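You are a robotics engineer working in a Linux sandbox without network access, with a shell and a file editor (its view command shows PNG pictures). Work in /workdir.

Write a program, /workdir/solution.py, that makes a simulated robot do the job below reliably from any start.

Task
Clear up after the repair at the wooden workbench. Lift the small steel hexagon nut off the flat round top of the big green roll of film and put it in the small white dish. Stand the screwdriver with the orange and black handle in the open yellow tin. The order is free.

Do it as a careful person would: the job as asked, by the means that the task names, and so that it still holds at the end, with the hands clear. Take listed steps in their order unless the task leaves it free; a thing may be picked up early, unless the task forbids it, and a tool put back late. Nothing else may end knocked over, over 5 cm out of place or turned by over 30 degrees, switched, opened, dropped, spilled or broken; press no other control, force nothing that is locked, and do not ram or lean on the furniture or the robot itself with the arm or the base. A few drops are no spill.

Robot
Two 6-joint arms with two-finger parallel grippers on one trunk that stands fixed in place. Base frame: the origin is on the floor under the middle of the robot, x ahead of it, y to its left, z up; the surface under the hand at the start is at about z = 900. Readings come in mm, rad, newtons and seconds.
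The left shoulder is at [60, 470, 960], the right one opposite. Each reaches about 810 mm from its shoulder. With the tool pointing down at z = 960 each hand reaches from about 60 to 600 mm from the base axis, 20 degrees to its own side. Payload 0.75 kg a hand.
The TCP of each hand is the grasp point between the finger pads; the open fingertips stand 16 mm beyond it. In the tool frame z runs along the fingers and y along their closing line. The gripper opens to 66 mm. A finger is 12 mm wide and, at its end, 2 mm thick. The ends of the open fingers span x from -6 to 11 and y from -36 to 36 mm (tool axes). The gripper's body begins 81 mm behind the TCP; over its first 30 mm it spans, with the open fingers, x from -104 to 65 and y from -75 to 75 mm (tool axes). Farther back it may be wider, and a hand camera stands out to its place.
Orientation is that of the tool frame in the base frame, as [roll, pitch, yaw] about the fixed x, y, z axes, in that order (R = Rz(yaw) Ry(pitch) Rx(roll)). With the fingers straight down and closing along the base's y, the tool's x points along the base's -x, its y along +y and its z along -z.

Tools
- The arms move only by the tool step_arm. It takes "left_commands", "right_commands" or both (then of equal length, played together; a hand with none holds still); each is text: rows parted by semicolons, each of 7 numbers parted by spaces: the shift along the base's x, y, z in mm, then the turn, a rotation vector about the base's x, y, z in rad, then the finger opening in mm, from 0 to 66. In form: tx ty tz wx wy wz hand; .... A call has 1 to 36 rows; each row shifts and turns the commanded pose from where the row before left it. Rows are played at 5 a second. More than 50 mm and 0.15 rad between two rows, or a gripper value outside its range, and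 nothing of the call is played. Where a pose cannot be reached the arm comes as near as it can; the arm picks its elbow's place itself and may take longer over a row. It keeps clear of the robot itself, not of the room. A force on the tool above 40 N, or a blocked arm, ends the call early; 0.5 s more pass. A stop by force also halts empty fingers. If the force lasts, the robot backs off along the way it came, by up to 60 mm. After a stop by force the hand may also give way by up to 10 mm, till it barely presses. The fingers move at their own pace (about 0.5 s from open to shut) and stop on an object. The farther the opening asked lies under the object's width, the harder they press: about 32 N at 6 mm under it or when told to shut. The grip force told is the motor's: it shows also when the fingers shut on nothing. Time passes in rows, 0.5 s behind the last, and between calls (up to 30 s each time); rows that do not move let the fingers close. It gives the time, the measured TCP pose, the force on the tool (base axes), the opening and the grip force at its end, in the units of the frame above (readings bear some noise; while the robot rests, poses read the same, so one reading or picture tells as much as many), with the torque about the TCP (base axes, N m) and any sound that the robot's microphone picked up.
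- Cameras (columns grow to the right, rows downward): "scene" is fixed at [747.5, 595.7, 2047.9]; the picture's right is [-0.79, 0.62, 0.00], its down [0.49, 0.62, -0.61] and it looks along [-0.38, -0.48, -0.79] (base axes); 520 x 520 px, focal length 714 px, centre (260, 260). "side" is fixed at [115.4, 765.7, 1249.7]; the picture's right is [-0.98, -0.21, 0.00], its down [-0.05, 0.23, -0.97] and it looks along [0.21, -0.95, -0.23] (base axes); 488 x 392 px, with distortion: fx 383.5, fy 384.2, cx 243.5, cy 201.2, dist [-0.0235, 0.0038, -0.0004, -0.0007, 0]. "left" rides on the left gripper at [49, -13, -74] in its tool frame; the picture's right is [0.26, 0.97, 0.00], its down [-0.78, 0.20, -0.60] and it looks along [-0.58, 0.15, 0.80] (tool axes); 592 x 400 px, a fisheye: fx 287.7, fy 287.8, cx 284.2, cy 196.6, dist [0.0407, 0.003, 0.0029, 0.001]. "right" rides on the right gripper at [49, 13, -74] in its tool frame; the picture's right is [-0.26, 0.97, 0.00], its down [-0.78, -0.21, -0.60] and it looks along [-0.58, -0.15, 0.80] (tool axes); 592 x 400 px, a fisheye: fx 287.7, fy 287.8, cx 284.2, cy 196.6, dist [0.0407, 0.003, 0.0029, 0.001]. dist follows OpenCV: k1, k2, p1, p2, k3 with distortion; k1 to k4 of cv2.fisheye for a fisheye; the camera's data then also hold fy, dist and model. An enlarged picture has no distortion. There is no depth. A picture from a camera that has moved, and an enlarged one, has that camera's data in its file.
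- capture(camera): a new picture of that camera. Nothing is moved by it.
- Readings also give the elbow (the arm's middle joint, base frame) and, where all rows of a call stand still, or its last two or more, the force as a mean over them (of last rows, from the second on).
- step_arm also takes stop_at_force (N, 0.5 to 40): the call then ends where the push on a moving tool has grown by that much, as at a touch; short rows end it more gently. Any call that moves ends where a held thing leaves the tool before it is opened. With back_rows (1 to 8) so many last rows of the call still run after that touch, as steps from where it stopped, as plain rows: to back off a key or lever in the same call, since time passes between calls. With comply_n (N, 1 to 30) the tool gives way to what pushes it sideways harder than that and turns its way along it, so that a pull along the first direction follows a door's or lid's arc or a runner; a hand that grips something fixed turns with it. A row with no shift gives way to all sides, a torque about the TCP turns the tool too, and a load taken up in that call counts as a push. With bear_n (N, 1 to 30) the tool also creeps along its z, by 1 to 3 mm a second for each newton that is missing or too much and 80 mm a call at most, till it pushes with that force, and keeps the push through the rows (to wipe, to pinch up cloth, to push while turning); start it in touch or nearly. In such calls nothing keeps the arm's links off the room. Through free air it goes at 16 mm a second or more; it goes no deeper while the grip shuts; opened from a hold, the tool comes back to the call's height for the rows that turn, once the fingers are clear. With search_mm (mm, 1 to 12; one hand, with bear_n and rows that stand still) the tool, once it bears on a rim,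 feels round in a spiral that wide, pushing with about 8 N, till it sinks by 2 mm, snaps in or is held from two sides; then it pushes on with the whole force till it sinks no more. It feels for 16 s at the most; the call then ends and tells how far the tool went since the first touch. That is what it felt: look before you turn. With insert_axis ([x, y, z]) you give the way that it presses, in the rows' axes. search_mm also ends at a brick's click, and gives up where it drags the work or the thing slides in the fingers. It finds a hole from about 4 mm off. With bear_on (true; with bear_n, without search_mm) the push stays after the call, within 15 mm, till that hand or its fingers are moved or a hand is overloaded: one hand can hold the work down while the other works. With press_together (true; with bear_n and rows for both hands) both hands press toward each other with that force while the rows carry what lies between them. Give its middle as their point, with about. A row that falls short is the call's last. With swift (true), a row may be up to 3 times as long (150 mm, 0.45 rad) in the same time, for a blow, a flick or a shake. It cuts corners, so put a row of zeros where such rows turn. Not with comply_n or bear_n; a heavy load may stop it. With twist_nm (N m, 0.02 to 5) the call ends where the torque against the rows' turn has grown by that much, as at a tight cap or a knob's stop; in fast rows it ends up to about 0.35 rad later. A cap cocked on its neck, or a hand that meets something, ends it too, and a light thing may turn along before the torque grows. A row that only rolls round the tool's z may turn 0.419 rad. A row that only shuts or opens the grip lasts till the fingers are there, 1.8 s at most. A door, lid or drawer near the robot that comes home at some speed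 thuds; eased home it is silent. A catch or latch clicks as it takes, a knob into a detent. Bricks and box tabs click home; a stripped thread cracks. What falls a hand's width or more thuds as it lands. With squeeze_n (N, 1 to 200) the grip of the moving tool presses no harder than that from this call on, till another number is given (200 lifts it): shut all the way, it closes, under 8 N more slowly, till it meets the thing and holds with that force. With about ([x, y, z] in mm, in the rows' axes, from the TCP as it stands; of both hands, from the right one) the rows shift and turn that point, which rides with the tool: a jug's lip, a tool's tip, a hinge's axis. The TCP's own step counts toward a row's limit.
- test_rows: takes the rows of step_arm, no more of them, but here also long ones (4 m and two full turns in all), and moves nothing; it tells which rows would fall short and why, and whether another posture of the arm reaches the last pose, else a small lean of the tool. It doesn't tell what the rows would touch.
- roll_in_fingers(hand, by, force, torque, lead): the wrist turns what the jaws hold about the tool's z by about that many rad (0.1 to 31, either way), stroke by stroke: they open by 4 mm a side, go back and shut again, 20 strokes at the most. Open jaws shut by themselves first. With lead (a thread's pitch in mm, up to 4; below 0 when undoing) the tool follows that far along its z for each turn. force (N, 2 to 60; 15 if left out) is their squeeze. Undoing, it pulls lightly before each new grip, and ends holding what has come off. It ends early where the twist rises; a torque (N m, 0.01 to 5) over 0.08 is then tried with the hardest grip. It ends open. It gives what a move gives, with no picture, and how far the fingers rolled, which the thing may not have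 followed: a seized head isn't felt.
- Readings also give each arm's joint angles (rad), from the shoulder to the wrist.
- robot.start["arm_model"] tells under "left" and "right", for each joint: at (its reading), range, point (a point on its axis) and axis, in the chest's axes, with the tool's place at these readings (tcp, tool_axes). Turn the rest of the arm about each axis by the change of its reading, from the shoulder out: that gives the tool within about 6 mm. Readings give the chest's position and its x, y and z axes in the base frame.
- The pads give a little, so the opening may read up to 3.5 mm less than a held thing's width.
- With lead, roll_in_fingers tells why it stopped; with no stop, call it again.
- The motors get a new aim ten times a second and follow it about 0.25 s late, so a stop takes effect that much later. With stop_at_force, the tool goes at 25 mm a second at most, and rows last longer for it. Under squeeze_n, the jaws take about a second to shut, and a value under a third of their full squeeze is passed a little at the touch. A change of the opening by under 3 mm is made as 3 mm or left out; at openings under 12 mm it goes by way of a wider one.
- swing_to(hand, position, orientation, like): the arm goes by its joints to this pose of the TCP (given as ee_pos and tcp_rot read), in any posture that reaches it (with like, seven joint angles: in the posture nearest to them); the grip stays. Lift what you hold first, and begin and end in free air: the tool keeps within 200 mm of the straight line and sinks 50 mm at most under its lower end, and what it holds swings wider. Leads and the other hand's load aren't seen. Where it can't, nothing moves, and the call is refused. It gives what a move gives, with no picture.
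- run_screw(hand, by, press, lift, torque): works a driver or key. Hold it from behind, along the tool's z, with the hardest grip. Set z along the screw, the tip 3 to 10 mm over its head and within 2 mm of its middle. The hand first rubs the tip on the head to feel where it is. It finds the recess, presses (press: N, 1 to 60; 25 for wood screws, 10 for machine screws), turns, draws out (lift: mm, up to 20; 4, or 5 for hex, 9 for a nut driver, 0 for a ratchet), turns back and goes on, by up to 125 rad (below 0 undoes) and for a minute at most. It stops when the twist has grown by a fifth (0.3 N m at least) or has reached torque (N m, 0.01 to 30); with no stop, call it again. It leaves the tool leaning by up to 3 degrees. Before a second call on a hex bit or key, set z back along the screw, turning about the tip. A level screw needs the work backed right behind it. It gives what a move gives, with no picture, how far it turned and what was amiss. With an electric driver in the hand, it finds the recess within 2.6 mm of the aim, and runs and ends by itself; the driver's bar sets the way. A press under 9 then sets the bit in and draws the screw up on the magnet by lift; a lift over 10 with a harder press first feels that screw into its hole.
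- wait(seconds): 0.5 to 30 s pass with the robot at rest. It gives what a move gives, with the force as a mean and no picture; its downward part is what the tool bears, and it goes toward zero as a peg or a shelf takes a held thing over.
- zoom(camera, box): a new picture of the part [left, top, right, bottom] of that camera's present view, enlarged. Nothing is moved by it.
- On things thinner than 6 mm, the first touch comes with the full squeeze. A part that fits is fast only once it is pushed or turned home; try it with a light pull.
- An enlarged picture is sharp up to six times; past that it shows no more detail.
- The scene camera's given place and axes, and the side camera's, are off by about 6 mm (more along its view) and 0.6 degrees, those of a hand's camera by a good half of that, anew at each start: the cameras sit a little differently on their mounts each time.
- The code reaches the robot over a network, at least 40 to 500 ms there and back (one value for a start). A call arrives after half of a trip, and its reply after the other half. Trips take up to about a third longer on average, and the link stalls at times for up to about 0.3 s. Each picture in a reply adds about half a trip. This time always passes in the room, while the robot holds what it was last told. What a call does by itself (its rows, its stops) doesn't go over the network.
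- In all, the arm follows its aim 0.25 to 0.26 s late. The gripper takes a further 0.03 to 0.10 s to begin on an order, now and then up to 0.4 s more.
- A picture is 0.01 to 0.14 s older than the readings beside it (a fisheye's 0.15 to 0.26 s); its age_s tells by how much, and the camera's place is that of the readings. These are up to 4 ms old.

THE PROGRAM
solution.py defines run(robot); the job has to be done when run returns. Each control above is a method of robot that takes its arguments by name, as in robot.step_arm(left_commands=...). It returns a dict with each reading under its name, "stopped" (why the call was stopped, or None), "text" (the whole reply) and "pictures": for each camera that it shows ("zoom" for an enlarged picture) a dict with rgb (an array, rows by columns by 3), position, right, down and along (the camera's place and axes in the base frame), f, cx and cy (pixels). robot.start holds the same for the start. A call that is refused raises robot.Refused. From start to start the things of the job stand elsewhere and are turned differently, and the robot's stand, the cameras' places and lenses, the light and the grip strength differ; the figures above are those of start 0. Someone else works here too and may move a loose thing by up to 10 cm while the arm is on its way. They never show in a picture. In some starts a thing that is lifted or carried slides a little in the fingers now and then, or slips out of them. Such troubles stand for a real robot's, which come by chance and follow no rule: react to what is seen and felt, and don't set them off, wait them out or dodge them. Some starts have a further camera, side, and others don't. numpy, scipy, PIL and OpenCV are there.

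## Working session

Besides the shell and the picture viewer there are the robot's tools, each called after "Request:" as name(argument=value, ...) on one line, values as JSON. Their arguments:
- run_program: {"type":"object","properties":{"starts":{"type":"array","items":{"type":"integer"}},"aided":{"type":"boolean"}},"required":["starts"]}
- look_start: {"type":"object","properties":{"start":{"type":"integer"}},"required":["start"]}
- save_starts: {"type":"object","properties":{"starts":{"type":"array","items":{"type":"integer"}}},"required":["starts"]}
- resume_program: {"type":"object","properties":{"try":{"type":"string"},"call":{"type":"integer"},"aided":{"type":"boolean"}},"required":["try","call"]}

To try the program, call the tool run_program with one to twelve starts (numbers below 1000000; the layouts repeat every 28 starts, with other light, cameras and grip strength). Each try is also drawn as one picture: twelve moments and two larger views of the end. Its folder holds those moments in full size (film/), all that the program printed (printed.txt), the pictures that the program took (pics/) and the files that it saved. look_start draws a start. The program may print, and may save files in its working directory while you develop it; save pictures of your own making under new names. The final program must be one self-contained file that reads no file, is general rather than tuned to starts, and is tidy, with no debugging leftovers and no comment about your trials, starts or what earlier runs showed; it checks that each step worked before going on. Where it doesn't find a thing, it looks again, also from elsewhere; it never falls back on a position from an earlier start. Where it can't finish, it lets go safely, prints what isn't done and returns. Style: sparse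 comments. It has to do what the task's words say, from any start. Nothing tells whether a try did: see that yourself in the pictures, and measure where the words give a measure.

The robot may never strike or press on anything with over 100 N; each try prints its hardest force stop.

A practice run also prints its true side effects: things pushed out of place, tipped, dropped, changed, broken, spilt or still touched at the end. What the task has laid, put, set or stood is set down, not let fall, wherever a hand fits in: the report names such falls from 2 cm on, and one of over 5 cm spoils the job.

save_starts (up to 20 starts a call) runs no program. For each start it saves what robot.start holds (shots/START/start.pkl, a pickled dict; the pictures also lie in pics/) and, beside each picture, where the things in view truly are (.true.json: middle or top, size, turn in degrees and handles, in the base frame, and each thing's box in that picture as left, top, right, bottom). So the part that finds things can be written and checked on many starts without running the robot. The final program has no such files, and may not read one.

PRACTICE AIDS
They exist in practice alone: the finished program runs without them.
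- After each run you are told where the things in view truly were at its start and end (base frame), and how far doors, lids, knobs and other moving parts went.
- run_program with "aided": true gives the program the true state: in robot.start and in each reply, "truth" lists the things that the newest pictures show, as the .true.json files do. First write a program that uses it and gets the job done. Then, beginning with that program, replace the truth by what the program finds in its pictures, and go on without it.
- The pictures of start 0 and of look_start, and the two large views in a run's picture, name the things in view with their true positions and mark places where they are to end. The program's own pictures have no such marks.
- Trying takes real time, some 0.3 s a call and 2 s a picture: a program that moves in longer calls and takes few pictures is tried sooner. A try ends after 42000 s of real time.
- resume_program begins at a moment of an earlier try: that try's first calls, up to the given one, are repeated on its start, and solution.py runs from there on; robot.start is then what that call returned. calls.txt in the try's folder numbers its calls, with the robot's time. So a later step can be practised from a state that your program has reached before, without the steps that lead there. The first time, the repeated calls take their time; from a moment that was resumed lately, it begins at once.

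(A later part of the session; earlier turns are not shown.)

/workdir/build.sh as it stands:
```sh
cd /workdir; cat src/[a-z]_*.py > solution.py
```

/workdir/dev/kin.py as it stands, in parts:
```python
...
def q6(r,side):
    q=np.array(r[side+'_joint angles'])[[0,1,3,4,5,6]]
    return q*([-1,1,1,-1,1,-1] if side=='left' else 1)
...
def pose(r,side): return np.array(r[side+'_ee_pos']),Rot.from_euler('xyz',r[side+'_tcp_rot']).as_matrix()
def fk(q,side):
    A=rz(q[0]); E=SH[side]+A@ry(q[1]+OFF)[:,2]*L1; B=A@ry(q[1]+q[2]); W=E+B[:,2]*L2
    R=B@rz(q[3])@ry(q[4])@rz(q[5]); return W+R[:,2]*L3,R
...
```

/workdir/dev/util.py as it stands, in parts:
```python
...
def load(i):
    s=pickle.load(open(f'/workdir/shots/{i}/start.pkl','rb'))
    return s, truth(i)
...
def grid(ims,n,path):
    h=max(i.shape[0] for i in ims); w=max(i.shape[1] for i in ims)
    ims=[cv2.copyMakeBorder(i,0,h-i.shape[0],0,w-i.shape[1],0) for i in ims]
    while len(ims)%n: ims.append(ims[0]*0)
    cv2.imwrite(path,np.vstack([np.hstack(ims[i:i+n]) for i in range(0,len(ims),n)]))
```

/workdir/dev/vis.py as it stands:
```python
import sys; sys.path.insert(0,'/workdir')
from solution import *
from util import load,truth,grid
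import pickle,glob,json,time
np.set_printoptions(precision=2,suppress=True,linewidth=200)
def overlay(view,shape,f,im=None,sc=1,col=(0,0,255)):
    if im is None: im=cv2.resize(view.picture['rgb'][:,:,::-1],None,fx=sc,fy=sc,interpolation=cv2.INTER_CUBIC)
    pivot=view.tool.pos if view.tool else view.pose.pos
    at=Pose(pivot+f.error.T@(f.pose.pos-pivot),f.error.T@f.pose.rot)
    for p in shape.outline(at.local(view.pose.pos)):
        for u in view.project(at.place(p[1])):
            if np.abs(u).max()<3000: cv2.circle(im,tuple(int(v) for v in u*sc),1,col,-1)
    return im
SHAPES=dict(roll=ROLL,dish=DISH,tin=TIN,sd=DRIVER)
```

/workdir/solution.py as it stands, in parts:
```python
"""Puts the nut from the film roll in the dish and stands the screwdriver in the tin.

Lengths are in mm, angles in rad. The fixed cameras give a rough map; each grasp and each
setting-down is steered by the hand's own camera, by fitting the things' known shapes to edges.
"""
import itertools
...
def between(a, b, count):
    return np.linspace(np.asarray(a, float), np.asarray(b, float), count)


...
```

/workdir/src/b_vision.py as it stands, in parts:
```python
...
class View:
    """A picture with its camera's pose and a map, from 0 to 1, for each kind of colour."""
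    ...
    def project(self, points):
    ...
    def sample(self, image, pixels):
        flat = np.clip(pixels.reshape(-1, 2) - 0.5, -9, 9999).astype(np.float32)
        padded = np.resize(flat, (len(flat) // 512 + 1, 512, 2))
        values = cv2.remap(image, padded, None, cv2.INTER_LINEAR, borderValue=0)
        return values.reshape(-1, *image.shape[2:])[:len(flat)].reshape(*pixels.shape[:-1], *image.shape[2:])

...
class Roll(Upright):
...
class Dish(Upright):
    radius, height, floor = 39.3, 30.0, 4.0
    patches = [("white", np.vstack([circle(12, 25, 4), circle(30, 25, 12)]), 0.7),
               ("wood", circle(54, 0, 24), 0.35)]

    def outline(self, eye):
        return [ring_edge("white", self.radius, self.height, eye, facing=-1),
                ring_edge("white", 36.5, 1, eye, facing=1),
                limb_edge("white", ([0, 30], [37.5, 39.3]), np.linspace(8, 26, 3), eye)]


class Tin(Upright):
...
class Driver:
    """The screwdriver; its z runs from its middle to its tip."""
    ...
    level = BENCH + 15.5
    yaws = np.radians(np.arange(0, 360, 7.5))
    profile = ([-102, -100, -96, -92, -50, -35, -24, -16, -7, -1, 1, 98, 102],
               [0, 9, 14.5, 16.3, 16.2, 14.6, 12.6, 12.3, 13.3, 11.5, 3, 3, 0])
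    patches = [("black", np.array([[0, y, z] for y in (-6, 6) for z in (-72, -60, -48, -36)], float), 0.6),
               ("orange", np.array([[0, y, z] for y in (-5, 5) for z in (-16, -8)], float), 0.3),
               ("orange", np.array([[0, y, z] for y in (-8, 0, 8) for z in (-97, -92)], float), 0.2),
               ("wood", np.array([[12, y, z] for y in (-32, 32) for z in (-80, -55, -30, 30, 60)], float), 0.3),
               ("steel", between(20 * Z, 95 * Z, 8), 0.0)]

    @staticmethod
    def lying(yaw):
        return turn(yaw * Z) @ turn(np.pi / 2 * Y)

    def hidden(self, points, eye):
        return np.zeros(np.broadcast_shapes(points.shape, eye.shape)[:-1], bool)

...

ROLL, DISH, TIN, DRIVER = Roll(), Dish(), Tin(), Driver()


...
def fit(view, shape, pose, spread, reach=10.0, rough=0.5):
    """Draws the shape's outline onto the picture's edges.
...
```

View /workdir/dev/m1.png

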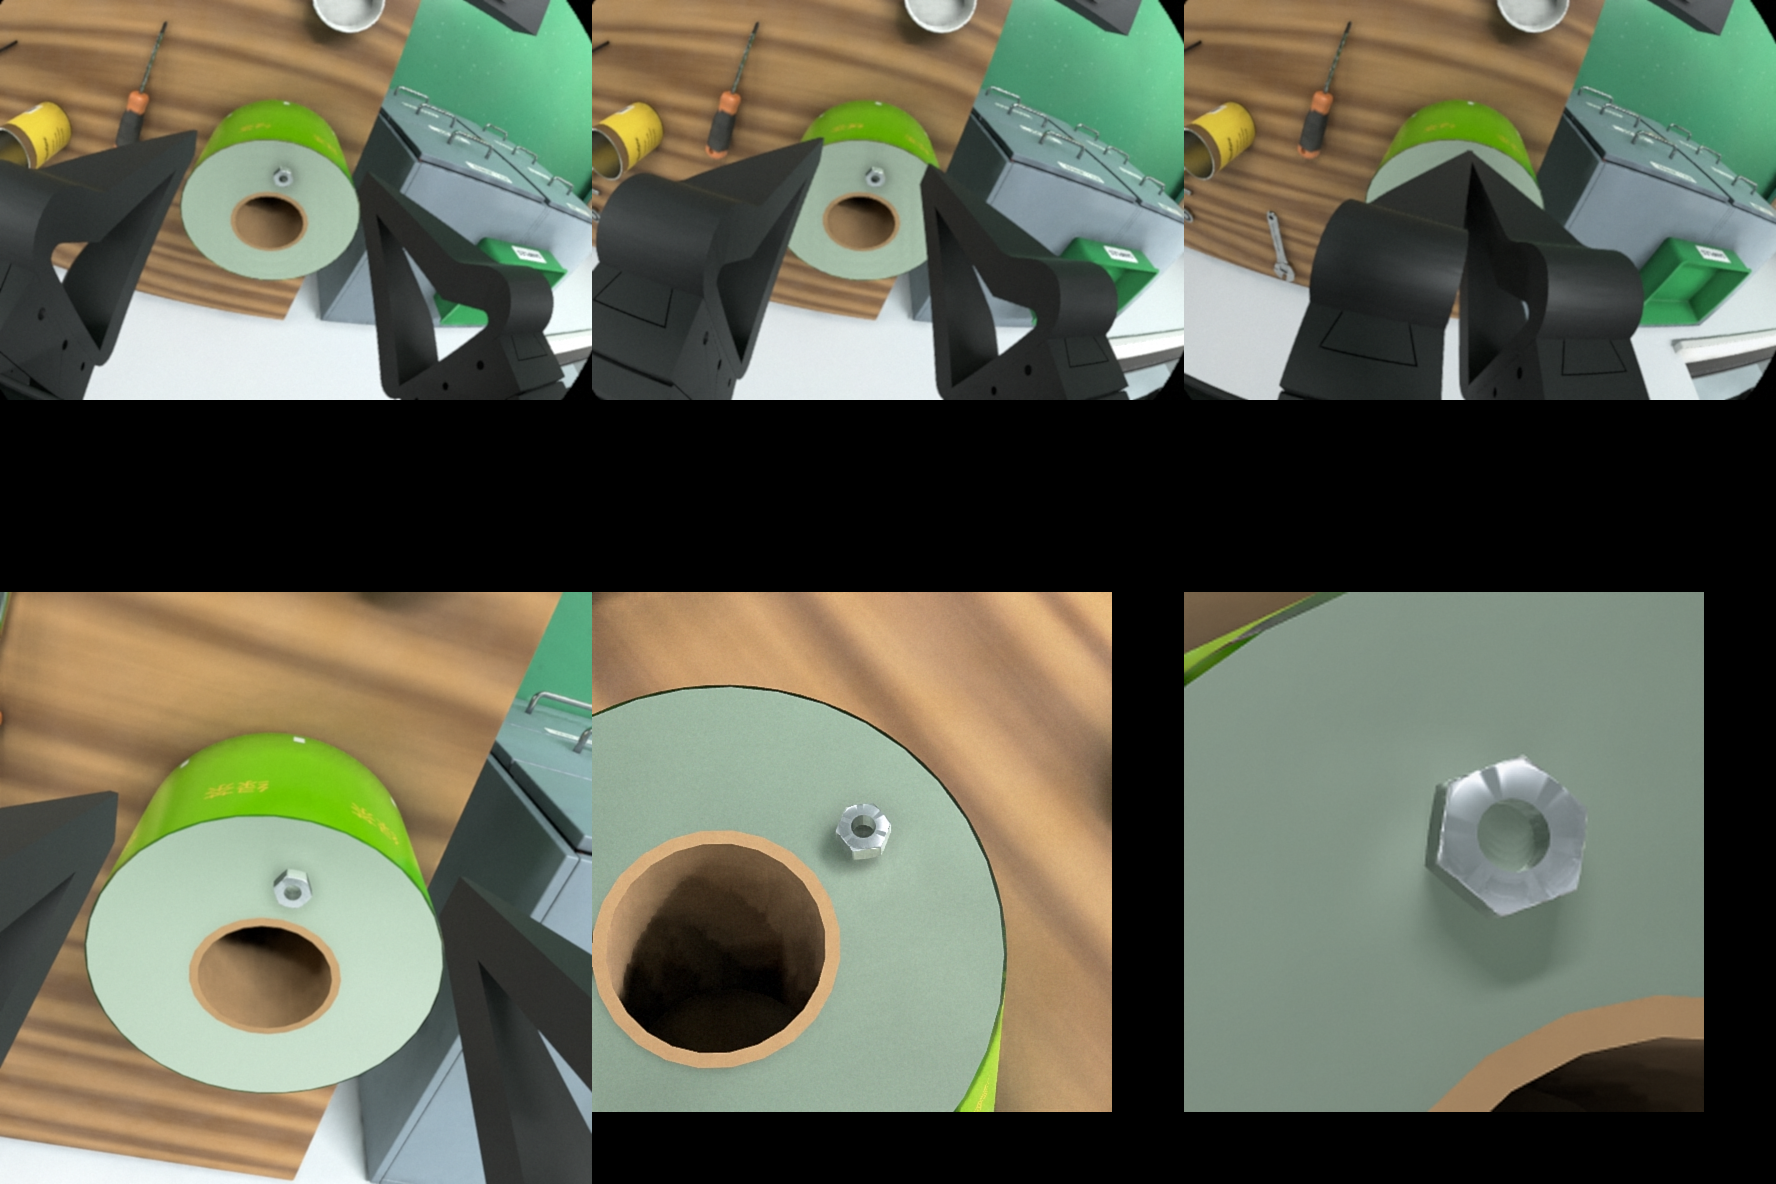

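View /workdir/dev/m2.png

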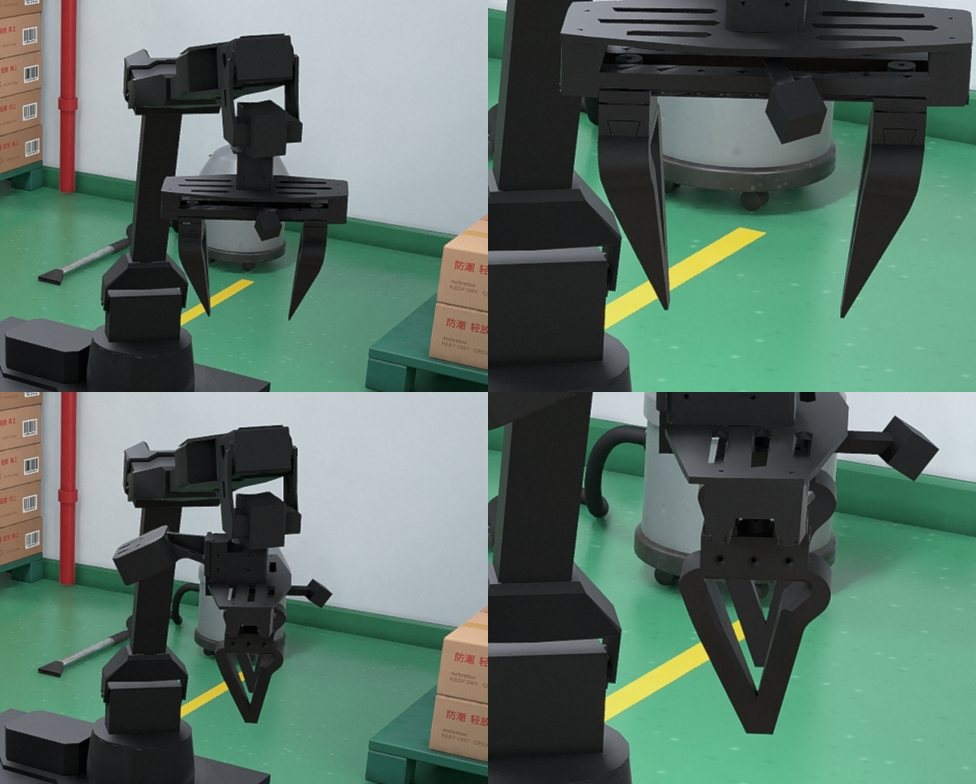

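```bash
cd /workdir
cat > src/a_base.py <<'EOF'
"""Puts the nut from the film roll in the dish and stands the screwdriver in the tin.

Lengths are in mm, angles in rad. The scene camera gives a rough map; each grasp and each
setting-down is steered by the hand's own camera, by fitting the things' known shapes to edges.
"""
from collections import namedtuple

import cv2
import numpy as np
from scipy.spatial.transform import Rotation

BENCH = 900.0
X, Y, Z = np.eye(3)
ORIGIN = np.zeros(3)


class Trouble(Exception):
    """A step didn't work and has to be begun anew."""


# ---------------------------------------------------------------- geometry

class Pose(namedtuple("Pose", "pos rot")):
    """One pose, or an array of them."""

    def __matmul__(self, other):
        return Pose(self.pos + (self.rot @ other.pos[..., None])[..., 0], self.rot @ other.rot)

    def inverse(self):
        back = np.swapaxes(self.rot, -1, -2)
        return Pose(-(back @ self.pos[..., None])[..., 0], back)

    def place(self, points):
        pos = self.pos if points.ndim == 1 else self.pos[..., None, :]
        return pos + points @ np.swapaxes(self.rot, -1, -2)

    def local(self, points):
        return (points - self.pos) @ self.rot

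    def shifted(self, by):
        return Pose(self.pos + by, self.rot)

    def pick(self, index):
        return Pose(self.pos[index], self.rot[index])


def norm(v):
    return np.sqrt(np.sum(v * v, -1))


def unit(v):
    return v / (norm(v)[..., None] + 1e-12)


def turn(vector):
    if vector.ndim == 1:
        return cv2.Rodrigues(vector)[0]
    return Rotation.from_rotvec(vector.reshape(-1, 3)).as_matrix().reshape(*vector.shape, 3)


def about(axis, angle):
    return turn(np.multiply.outer(angle, axis))


def turn_vector(rot):
    return Rotation.from_matrix(rot).as_rotvec()


def ramp(v, zero, one):
    return np.clip((v - zero) / (one - zero), 0, 1)


def heading(angle):
    return np.stack([np.cos(angle), np.sin(angle), np.zeros_like(angle)], -1)


def bearing(v):
    return np.arctan2(v[..., 1], v[..., 0])


def round_angles(count):
    return np.arange(count) * 2 * np.pi / count


def circle(radius, z, count):
    return radius * heading(round_angles(count)) + z * Z


def combinations(*values):
    return np.stack(np.meshgrid(*values, indexing="ij"), -1).reshape(-1, len(values)).astype(float)


EOF
python3 - <<'EOF'
import pickle,numpy as np,sys
sys.path.insert(0,'dev')
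from kin import *
from util import load
np.set_printoptions(precision=3,suppress=True,linewidth=200)
for i in range(0,40,3):
    s,t=load(i)
    out=[]
    for side in ('left','right'):
        p,R=pose(s,side); pic=s['pictures'][side]
        q=q6(s,side)
        A=np.array([pic['right'],pic['down'],pic['along']]).T
        out+= [(np.array(pic['position'])-p)@R, (R.T@A)[:,2], fk(q,side)[0]-p, q[4].round(2)]
    print(i,*out)
print([k for k in s], s['pictures']['left'].keys())
import json,glob
for f in sorted(glob.glob('runs/008*/pics/*_right.json'))[:2]: print(open(f).read())
log=pickle.load(open('runs/005_start0/log.pkl','rb')); print(type(log),len(log)); print(log[0] if isinstance(log,list) else list(log)[:5])
EOF
```

```text
0 [ 47.527 -11.008 -72.213] [-0.577  0.153  0.802] [ 0.078 -0.098 -0.188] 2.11 [ 48.516  13.144 -73.638] [-0.576 -0.153  0.803] [0.463 0.096 0.302] 1.9
3 [ 47.043 -12.45  -72.675] [-0.577  0.154  0.802] [-0.002 -0.323 -0.121] 2.12 [ 48.517  12.671 -74.151] [-0.576 -0.152  0.803] [ 0.262 -0.381  0.701] 1.9
6 [ 49.594 -11.302 -72.463] [-0.578  0.153  0.802] [-0.391  0.287 -0.204] 2.01 [ 48.447  13.059 -73.58 ] [-0.576 -0.152  0.803] [0.263 0.122 0.302] 1.9
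9 [ 46.958 -11.796 -72.57 ] [-0.575  0.152  0.804] [ 0.46  -0.682 -0.278] 2.1 [ 48.672  12.708 -73.907] [-0.575 -0.153  0.804] [ 0.351  0.115 -0.146] 1.9
12 [ 47.054 -14.458 -72.723] [-0.575  0.153  0.804] [ 0.558 -0.659 -0.232] 2.16 [ 48.684  13.007 -73.486] [-0.577 -0.153  0.802] [ 0.551  0.404 -0.046] 1.9
15 [ 50.183 -12.305 -72.57 ] [-0.577  0.151  0.803] [0.055 0.197 0.235] 1.9 [ 48.624  12.791 -73.738] [-0.576 -0.153  0.803] [ 0.26  -0.122  0.12 ] 1.9
18 [ 46.989 -11.789 -72.354] [-0.578  0.152  0.802] [ 0.446 -0.18  -0.425] 2.0 [ 48.615  13.113 -73.667] [-0.578 -0.153  0.802] [ 0.245  0.51  -0.187] 2.08
21 [ 50.312 -12.932 -72.733] [-0.576  0.153  0.803] [ 0.055 -0.003 -0.265] 1.9 [ 48.398  12.594 -73.843] [-0.575 -0.152  0.804] [ 0.66  -0.022  0.22 ] 1.9
24 [ 46.303 -13.397 -72.783] [-0.577  0.154  0.802] [0.25  0.181 0.372] 2.0 [ 48.69   13.013 -73.634] [-0.577 -0.15   0.803] [ 0.401  0.383 -0.133] 2.17
27 [ 50.387 -12.756 -72.561] [-0.576  0.153  0.803] [-0.173 -0.554  0.126] 2.09 [ 48.476  13.063 -73.979] [-0.575 -0.152  0.804] [ 0.359 -0.16   0.32 ] 1.9
30 [ 50.014 -12.411 -72.687] [-0.578  0.153  0.802] [ 0.453 -0.205 -0.3  ] 2.08 [ 48.511  12.911 -73.983] [-0.577 -0.152  0.802] [ 0.249 -0.16  -0.146] 1.9
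33 [ 46.885 -14.211 -72.389] [-0.576  0.154  0.803] [ 0.454 -0.22   0.063] 2.0 [ 48.495  12.891 -73.649] [-0.577 -0.153  0.803] [0.468 0.06  0.238] 2.12
36 [ 46.761 -13.338 -72.59 ] [-0.577  0.153  0.802] [ 0.263 -0.018  0.391] 2.01 [ 48.447  13.044 -73.673] [-0.577 -0.152  0.802] [ 0.332  0.61  -0.359] 2.15
39 [ 50.002 -11.459 -72.547] [-0.576  0.153  0.803] [ 0.613 -0.018  0.181] 2.0 [ 48.428  13.039 -73.555] [-0.577 -0.153  0.802] [ 0.246  0.59  -0.227] 2.13
['stopped', 'text', 'clock', 'left_ee_pos', 'left_tcp_rot', 'left_contact_force', 'left_moment', 'left_gripper_width', 'left_grip_force', 'left_joint angles', 'left_elbow', 'right_ee_pos', 'right_tcp_rot', 'right_contact_force', 'right_moment', 'right_gripper_width', 'right_grip_force', 'right_joint angles', 'right_elbow', 'chest position', 'chest axes', 'pictures', 'arm_model'] dict_keys(['position', 'right', 'down', 'along', 'f', 'cx', 'cy', 'fy', 'dist', 'model', 'age_s', 'rgb'])
{"position": [252.6, -457.6, 1232.2], "right": [0.2604, 0.9655, -0.002], "down": [0.7788, -0.2087, 0.5916], "along": [0.5707, -0.1556, -0.8062], "f": 287.7, "cx": 284.2, "cy": 196.6, "fy": 287.8, "dist": [0.0407, 0.003, 0.0029, 0.001], "model": "fisheye", "age_s": 0.168}
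{"position": [365.7, -94.9, 1110.4], "right": [-0.3638, 0.9259, 0.102], "down": [0.4937, 0.0987, 0.864], "along": [0.7899, 0.3646, -0.493], "f": 287.7, "cx": 284.2, "cy": 196.6, "fy": 287.8, "dist": [0.0407, 0.003, 0.0029, 0.001], "model": "fisheye", "age_s": 0.173}
<class 'list'> 198
('swing', array([ 460.,  -80., 1060.]), array([[-0.654, -0.717,  0.239],
       [-0.674,  0.697,  0.246],
       [-0.343,  0.   , -0.939]]), {'stopped': None, 'text': 'clock: 1.9\nleft_ee_pos: [253.1, 142.6, 1192.3]\nleft_tcp_rot: [3.133, -0.006, 3.141]\nleft_contact_force: [-0.1, -1.1, 1.3]\nleft_moment: [0.02, -0.07, 0.02]\nleft_gripper_width: 66.0\nleft_grip_force: 0.2\nleft_joint angles: [1.038, 0.22, 0.0, 0.819, 0.0, 2.114, 1.037]\nleft_elbow: [123.0, 363.0, 1240.0]\nright_ee_pos: [459.1, -83.2, 1052.3]\nright_tcp_rot: [3.14, 0.325, -2.349]\nright_contact_force: [-15.5, -15.6, -8.0]\nright_moment: [-0.28, 0.23, -0.04]\nright_gripper_width: 66.0\nright_grip_force: 0.0\nright_joint angles: [0.766, 0.499, 0.0, 0.916, 0.01, 1.403, -0.026]\nright_elbow: [201.2, -333.9, 1195.0]\nchest position: [-0.0, 0.1, 960.0]\nchest axes: [[1.0, 0.0001, 0.0], [-0.0001, 1.0, 0.0], [0.0, 0.0, 1.0]]', 'clock': 1.9, 'left_ee_pos': [253.1, 142.6, 1192.3], 'left_tcp_rot': [3.133, -0.006, 3.141], 'left_contact_force': [-0.1, -1.1, 1.3], 'left_moment': [0.02, -0.07, 0.02], 'left_gripper_width': 66.0, 'left_grip_force': 0.2, 'left_joint angles': [1.038, 0.22, 0.0, 0.819, 0.0, 2.114, 1.037], 'left_elbow': [123.0, 363.0, 1240.0], 'right_ee_pos': [459.1, -83.2, 1052.3], 'right_tcp_rot': [3.14, 0.325, -2.349], 'right_contact_force': [-15.5, -15.6, -8.0], 'right_moment': [-0.28, 0.23, -0.04], 'right_gripper_width': 66.0, 'right_grip_force': 0.0, 'right_joint angles': [0.766, 0.499, 0.0, 0.916, 0.01, 1.403, -0.026], 'right_elbow':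 [201.2, -333.9, 1195.0], 'chest position': [-0.0, 0.1, 960.0], 'chest axes': [[1.0, 0.0001, 0.0], [-0.0001, 1.0, 0.0], [0.0, 0.0, 1.0]], 'pictures': {}})
```

```bash
cd /workdir && python3 - <<'EOF'
import re
s=open('src/b_vision.py').read()
s=s.replace("between(20 * Z, 95 * Z, 8)","np.linspace(20 * Z, 95 * Z, 8)")
s=s.replace("circle(12, 25, 4), circle(30, 25, 12)","circle(12, 30, 4), circle(30, 30, 12)")
s=s.replace('''ROLL, DISH, TIN, DRIVER = Roll(), Dish(), Tin(), Driver()
''','''def straight_edge(colour, a, b, inside, count):
    points = np.linspace(a, b, count + 2)[1:-1]
    return colour, points, np.tile(unit(b - a), (count, 1)), unit(inside - points)


class Fingers:
    """The two fingers in the tool frame."""
    CORNERS = np.array([[-28, 6, -40], [-1.5, 0, 16], [8.5, 0, 16], [8.5, 1.5, 16], [18, 21, -29]], float)

    def __init__(self, opening):
        self.opening = opening

    def outline(self, eye):
        pieces = []
        for sign in (-1, 1):
            a, b, c, d, e = (self.CORNERS + self.opening / 2 * Y) * [1, sign, 1]
            inside = (a + d + e) / 3
            pieces += [straight_edge("black", a, b, inside, 16), straight_edge("black", b, c, inside, 6),
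                       straight_edge("black", d, e, inside, 14)]
        return pieces


ROLL, DISH, TIN, DRIVER = Roll(), Dish(), Tin(), Driver()
''')
open('src/b_vision.py','w').write(s)
EOF
sh build.sh && cat > dev/t_fing.py <<'EOF'
from vis import *
def hand(s,side):
    v=View(s['pictures'][side]); tool=Pose(np.array(s[side+'_ee_pos']),Rotation.from_euler('xyz',s[side+'_tcp_rot']).as_matrix())
    v.pose=tool.inverse()@v.pose; return v
ims=[];R=[]
for i in range(40):
    s,t=load(i)
    for side in ('left','right'):
        v=hand(s,side); sh=Fingers(s[side+'_gripper_width'])
        f=fit(v,sh,Pose(ORIGIN,np.eye(3)),[4,4,4,.006,.006,.006,0,0,0],reach=7,rough=.2)
        R.append((side=='left',*f.pose.pos,f.support))
        if i<6: ims.append(overlay(v,sh,f,sc=2)[160:640,150:1050])
R=np.array(R); print(R[:24])
for k in (0,1): 
    r=R[(R[:,0]==k)&(R[:,4]>.6)]; print(len(r),r.mean(0),r.std(0))
grid(ims[:8],2,'dev/m1.png')
EOF
cd dev && sed -i "s#'dev/m1.png'#'/workdir/dev/m1.png'#" t_fing.py && python3 t_fing.py
```

```text
[[ 1.   -7.88  1.9   5.02  0.81]
 [ 0.   -3.74  3.77  3.85  0.68]
 [ 1.   -3.34  1.11  1.82  0.74]
 [ 0.    0.17  0.5   0.34  0.65]
 [ 1.    3.11  1.27 -1.28  0.71]
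 [ 0.   -1.24 -0.99 -1.04  0.74]
 [ 1.   -2.51 -0.62 -4.92  0.72]
 [ 0.    1.66  1.32 -2.38  0.65]
 [ 1.   -0.37  2.    6.91  0.57]
 [ 0.   -3.91 -2.28  6.32  0.78]
 [ 1.   -0.57 -1.58 -6.38  0.72]
 [ 0.    1.3  -1.13 -2.26  0.68]
 [ 1.    1.06  3.48  4.56  0.62]
 [ 0.    3.42  3.65 -5.64  0.65]
 [ 1.   -5.61  4.67  3.4   0.74]
 [ 0.    2.61 -1.85 -3.27  0.65]
 [ 1.    0.69  0.63  3.41  0.62]
 [ 0.   -0.17  2.12 -4.78  0.62]
 [ 1.   -1.71  0.03 -2.13  0.64]
 [ 0.   -0.9  -2.96  1.28  0.69]
 [ 1.   -1.41  0.19  2.61  0.54]
 [ 0.   -0.53 -2.53 -5.5   0.67]
 [ 1.    3.58  1.11  3.54  0.74]
 [ 0.    4.72  4.01 -0.82  0.64]]
40 [ 0.   -0.26  0.05 -0.55  0.69] [0.   2.82 2.44 3.51 0.04]
29 [ 1.   -0.64  0.13 -0.64  0.69] [0.   3.9  1.89 3.97 0.06]
```

View /workdir/dev/m1.png

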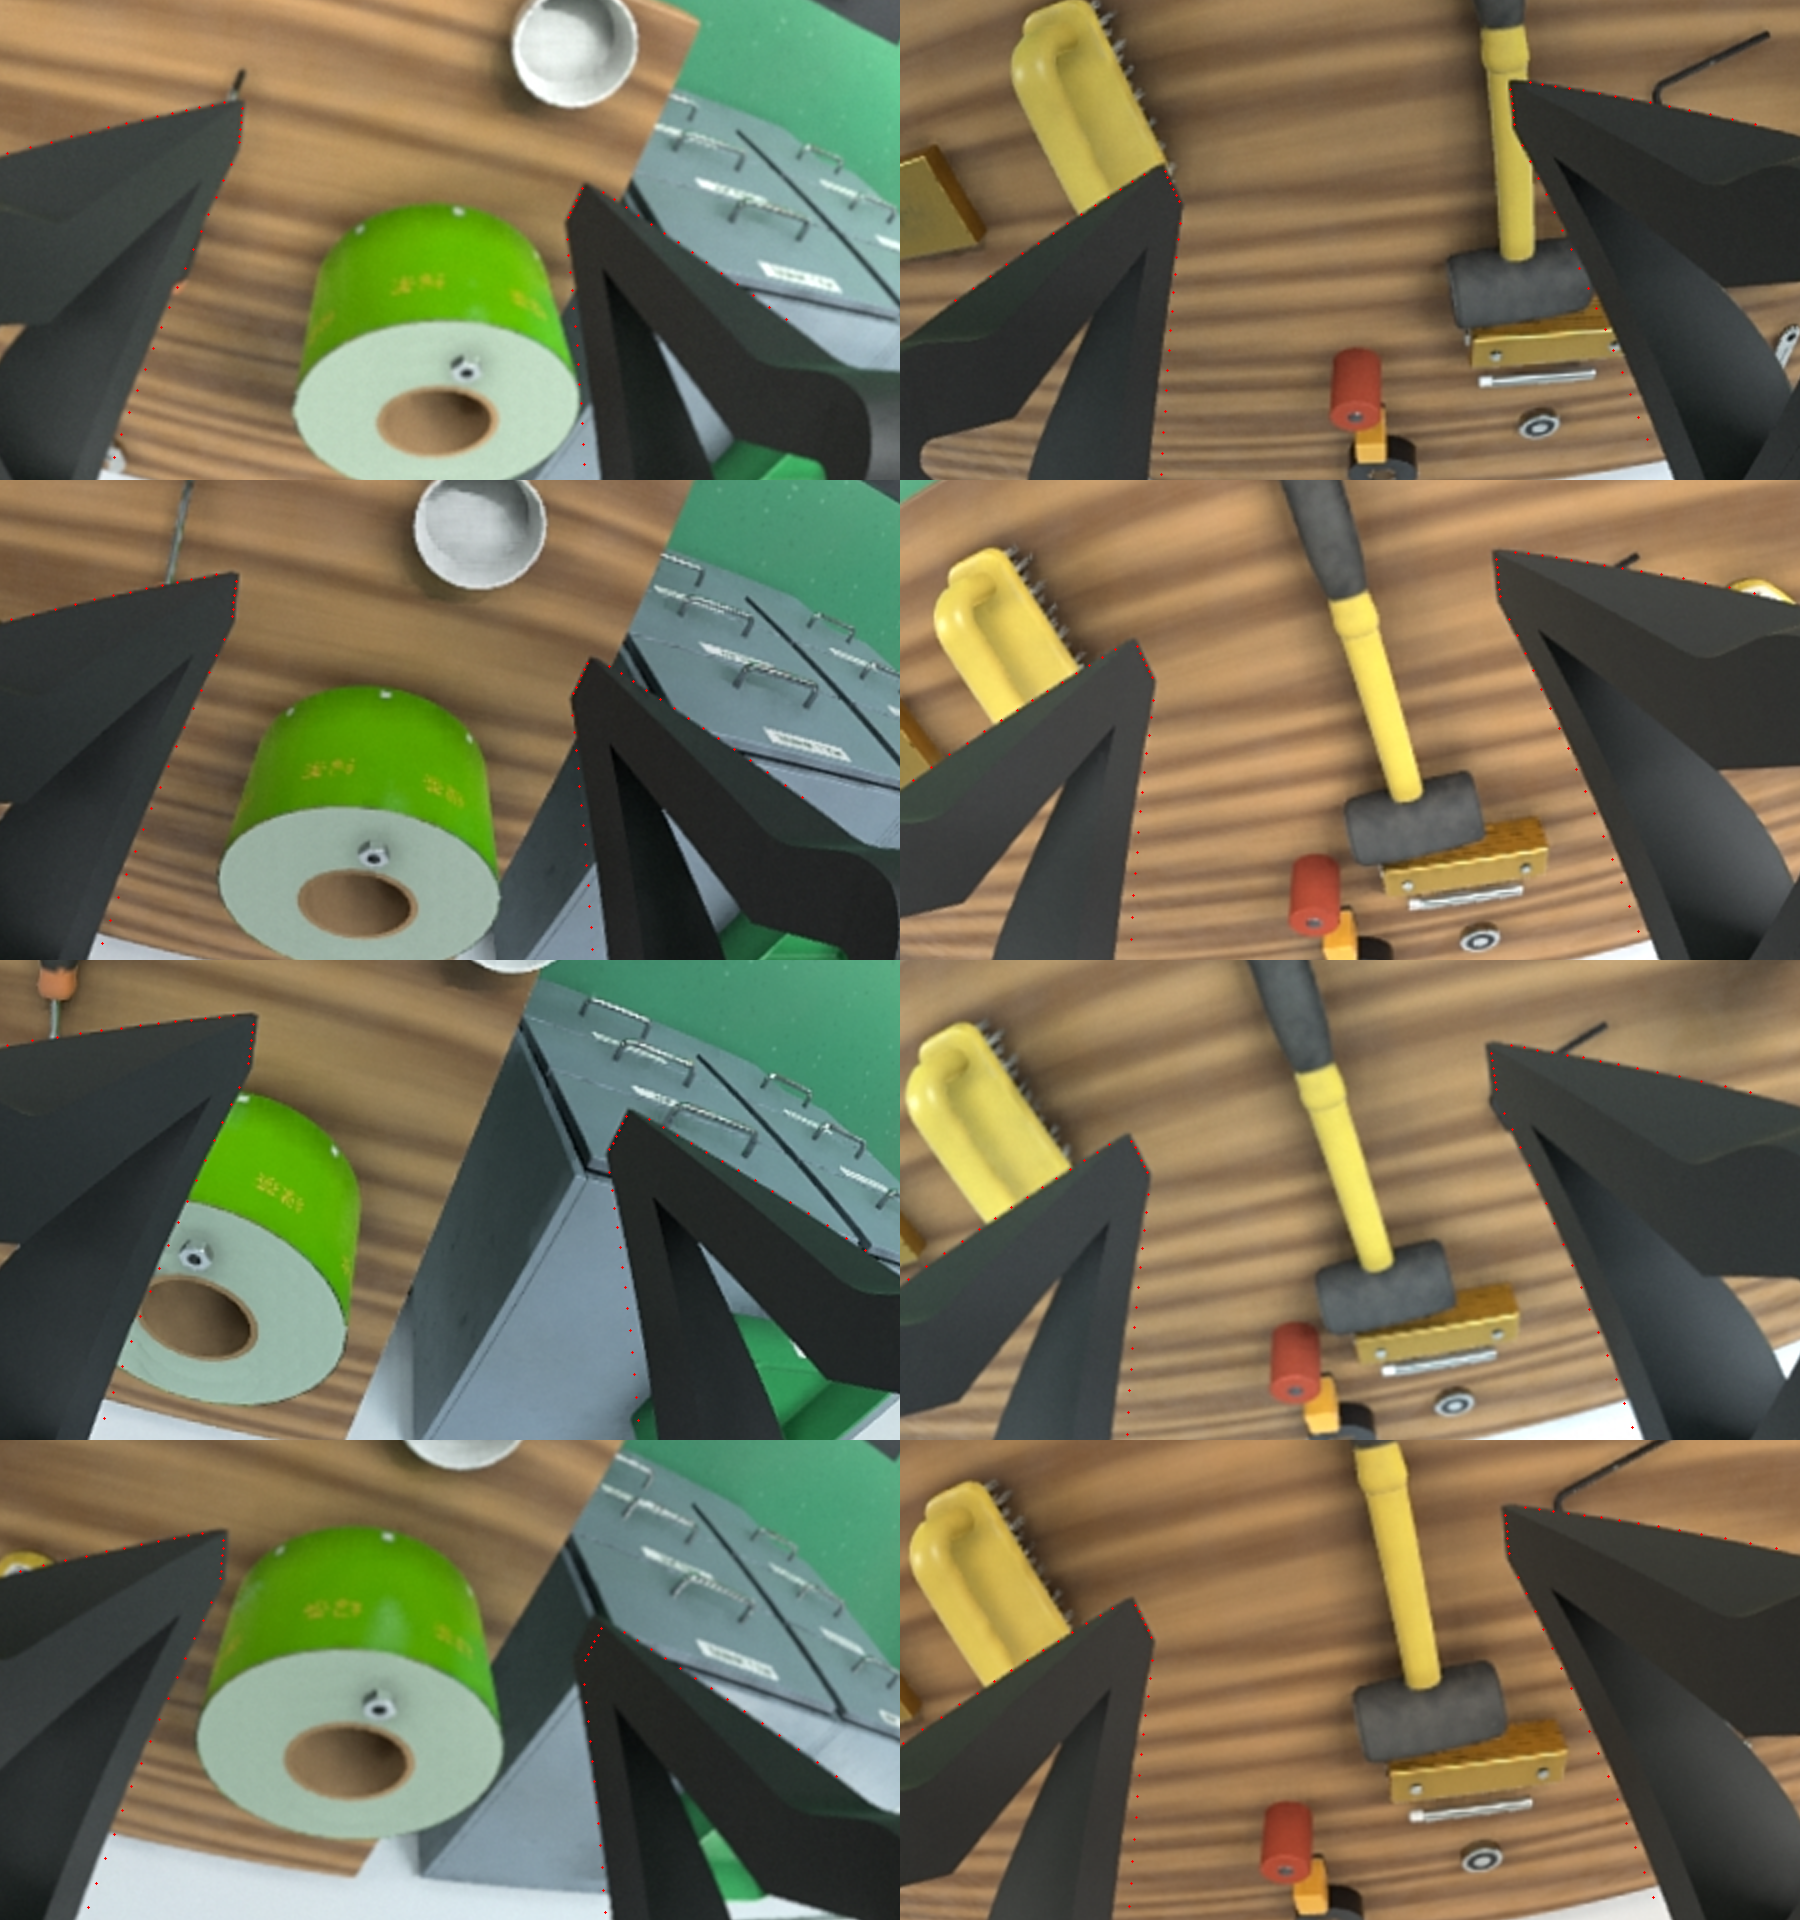

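```bash
cd /workdir/dev && cat > t_fing2.py <<'EOF'
from vis import *
from scipy.optimize import least_squares
from scipy.sparse import lil_matrix
def hand(s,side):
    v=View(s['pictures'][side]); tool=Pose(np.array(s[side+'_ee_pos']),Rotation.from_euler('xyz',s[side+'_tcp_rot']).as_matrix())
    v.pose=tool.inverse()@v.pose
    v.pose=Pose(np.array([48.55,12.95*(1 if side=='right' else -1),-73.75]),v.pose.rot); return v
V=[]
for i in range(40):
    s,t=load(i)
    for side in ('left','right'): V.append((hand(s,side),s[side+'_gripper_width']))
def corners(c): return np.array([[c[0],c[1],-40],[c[2],c[7],16],[c[3],c[7],16],[c[3],c[4],16],[c[5],c[6],-29]])
c=np.array([-28,6,-1.5,8.5,1.5,18,21,0.])
for it in range(3):
    Fingers.CORNERS=corners(c); D=[]
    for v,w in V:
        sh=Fingers(w); f=fit(v,sh,Pose(ORIGIN,np.eye(3)),[4,4,4,.006,.006,.006,0,0,0],reach=8,rough=.2)
        if f.support<.62: continue
        ps=sh.outline(None); P,T=(np.vstack([p[k] for p in ps]) for k in (1,2))
        u=v.project(f.pose.place(P)); n=unit(v.project(f.pose.place(P+.1*T))-u)[:,::-1]*[1,-1]
        o=np.arange(-8,8.1,.25) if it==0 else np.arange(-3,3.1,.25); L=u[:,None]+o[:,None]*n[:,None]
        g=v.sample(v.rgb,L); e=norm(g[:,4:]-g[:,:-4]); k=e.argmax(1); ok=(e.max(1)>12)&(u[:,1]<395)
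        D.append((v,w,u+o[2:-2][k][:,None]*n,n,ok,np.r_[f.pose.pos,turn_vector(f.pose.rot)]))
    def res(x):
        Fingers.CORNERS=corners(x[:8]); out=[]
        for j,(v,w,u,n,ok,_) in enumerate(D):
            y=x[8+6*j:14+6*j]; P=np.vstack([p[1] for p in Fingers(w).outline(None)])
            out+=[np.sum((v.project(Pose(y[:3],turn(y[3:])).place(P))-u)*n,1)*ok/.6, y/[3,3,3,.005,.005,.005]]
        return np.concatenate(out)
    x0=np.r_[c,np.concatenate([d[5] for d in D])]; m=len(res(x0))//len(D); S=lil_matrix((m*len(D),len(x0))); S[:,:8]=1
    for j in range(len(D)): S[m*j:m*j+m,8+6*j:14+6*j]=1
    r=least_squares(res,x0,jac_sparsity=S,loss='soft_l1',x_scale=np.r_[np.ones(8),np.tile([1,1,1,.003,.003,.003],len(D))],max_nfev=25)
    c=r.x[:8]; Y6=r.x[8:].reshape(-1,6); print(len(D),c,Y6.mean(0)*[1,1,1,57,57,57],Y6.std(0)*[1,1,1,57,57,57],np.median(np.abs(r.fun)))
    print(np.median(r.fun.reshape(len(D),-1),0)*.6)
EOF
time python3 t_fing2.py
```

```text
64 [-22.03   5.38  -1.02   8.19   2.51  17.34  21.71  -0.62] [ 0.03 -0.1  -0.82  0.04  0.02 -0.04] [3.07 2.21 3.44 0.22 0.2  0.22] 0.318027397031026
[ 0.    0.17  0.01 -0.07 -0.14 -0.13 -0.15  0.   -0.14 -0.05  0.01 -0.05 -0.05  0.06  0.02  0.08  0.06  0.1  -0.03  0.03  0.   -0.06 -0.04  0.   -0.04  0.   -0.02  0.   -0.04 -0.    0.    0.01  0.
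  0.02 -0.01 -0.06  0.    0.   -0.03  0.02  0.03  0.1   0.06  0.07  0.12  0.07  0.01 -0.09 -0.01 -0.04  0.   -0.04  0.    0.    0.07  0.    0.07  0.03  0.07  0.08  0.03 -0.04  0.08 -0.    0.03  0.03
  0.04  0.01  0.   -0.03  0.06  0.02  0.05 -0.02 -0.07  0.08 -0.01  0.01]
80 [-21.44   4.96  -1.37   8.16   2.06  17.39  21.03  -0.63] [ 0.04 -0.21 -0.39  0.02  0.01 -0.01] [2.97 2.21 3.59 0.21 0.18 0.26] 0.2868330783735805
[ 0.    0.04  0.01 -0.01  0.   -0.02 -0.01  0.03 -0.05  0.05 -0.04  0.04 -0.08 -0.02 -0.04 -0.02  0.    0.03  0.    0.    0.    0.   -0.01 -0.01 -0.01  0.    0.03 -0.01  0.03  0.    0.    0.    0.
 -0.01  0.   -0.03  0.04 -0.03  0.02  0.01 -0.01 -0.02  0.06 -0.01  0.04  0.06 -0.04  0.    0.    0.    0.   -0.   -0.01  0.    0.05  0.01  0.04  0.07  0.09  0.    0.03  0.    0.06  0.05 -0.    0.1
 -0.02 -0.02  0.03  0.03 -0.02  0.01  0.03 -0.05 -0.04  0.06 -0.04 -0.01]
80 [-21.56   5.    -1.41   8.11   2.05  17.33  21.08  -0.63] [ 0.09 -0.23 -0.42  0.02  0.01 -0.01] [2.98 2.23 3.57 0.2  0.16 0.28] 0.2986899579648042
[ 0.02  0.02 -0.05  0.01 -0.01  0.   -0.    0.06 -0.    0.02 -0.01  0.02 -0.03 -0.04 -0.04 -0.04  0.    0.07 -0.03  0.   -0.   -0.01 -0.   -0.01 -0.05  0.    0.    0.    0.01  0.    0.    0.   -0.02
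  0.   -0.07 -0.04 -0.04  0.05 -0.    0.04  0.   -0.03 -0.01 -0.01  0.    0.09 -0.03  0.   -0.03 -0.01  0.    0.    0.    0.01  0.   -0.    0.05  0.04  0.02  0.01  0.01  0.02  0.01  0.03  0.04  0.04
  0.02 -0.01  0.02  0.03  0.    0.    0.04 -0.05 -0.04  0.09  0.01 -0.02]
real	0m18.868s
user	0m17.934s
sys	0m1.104s
```

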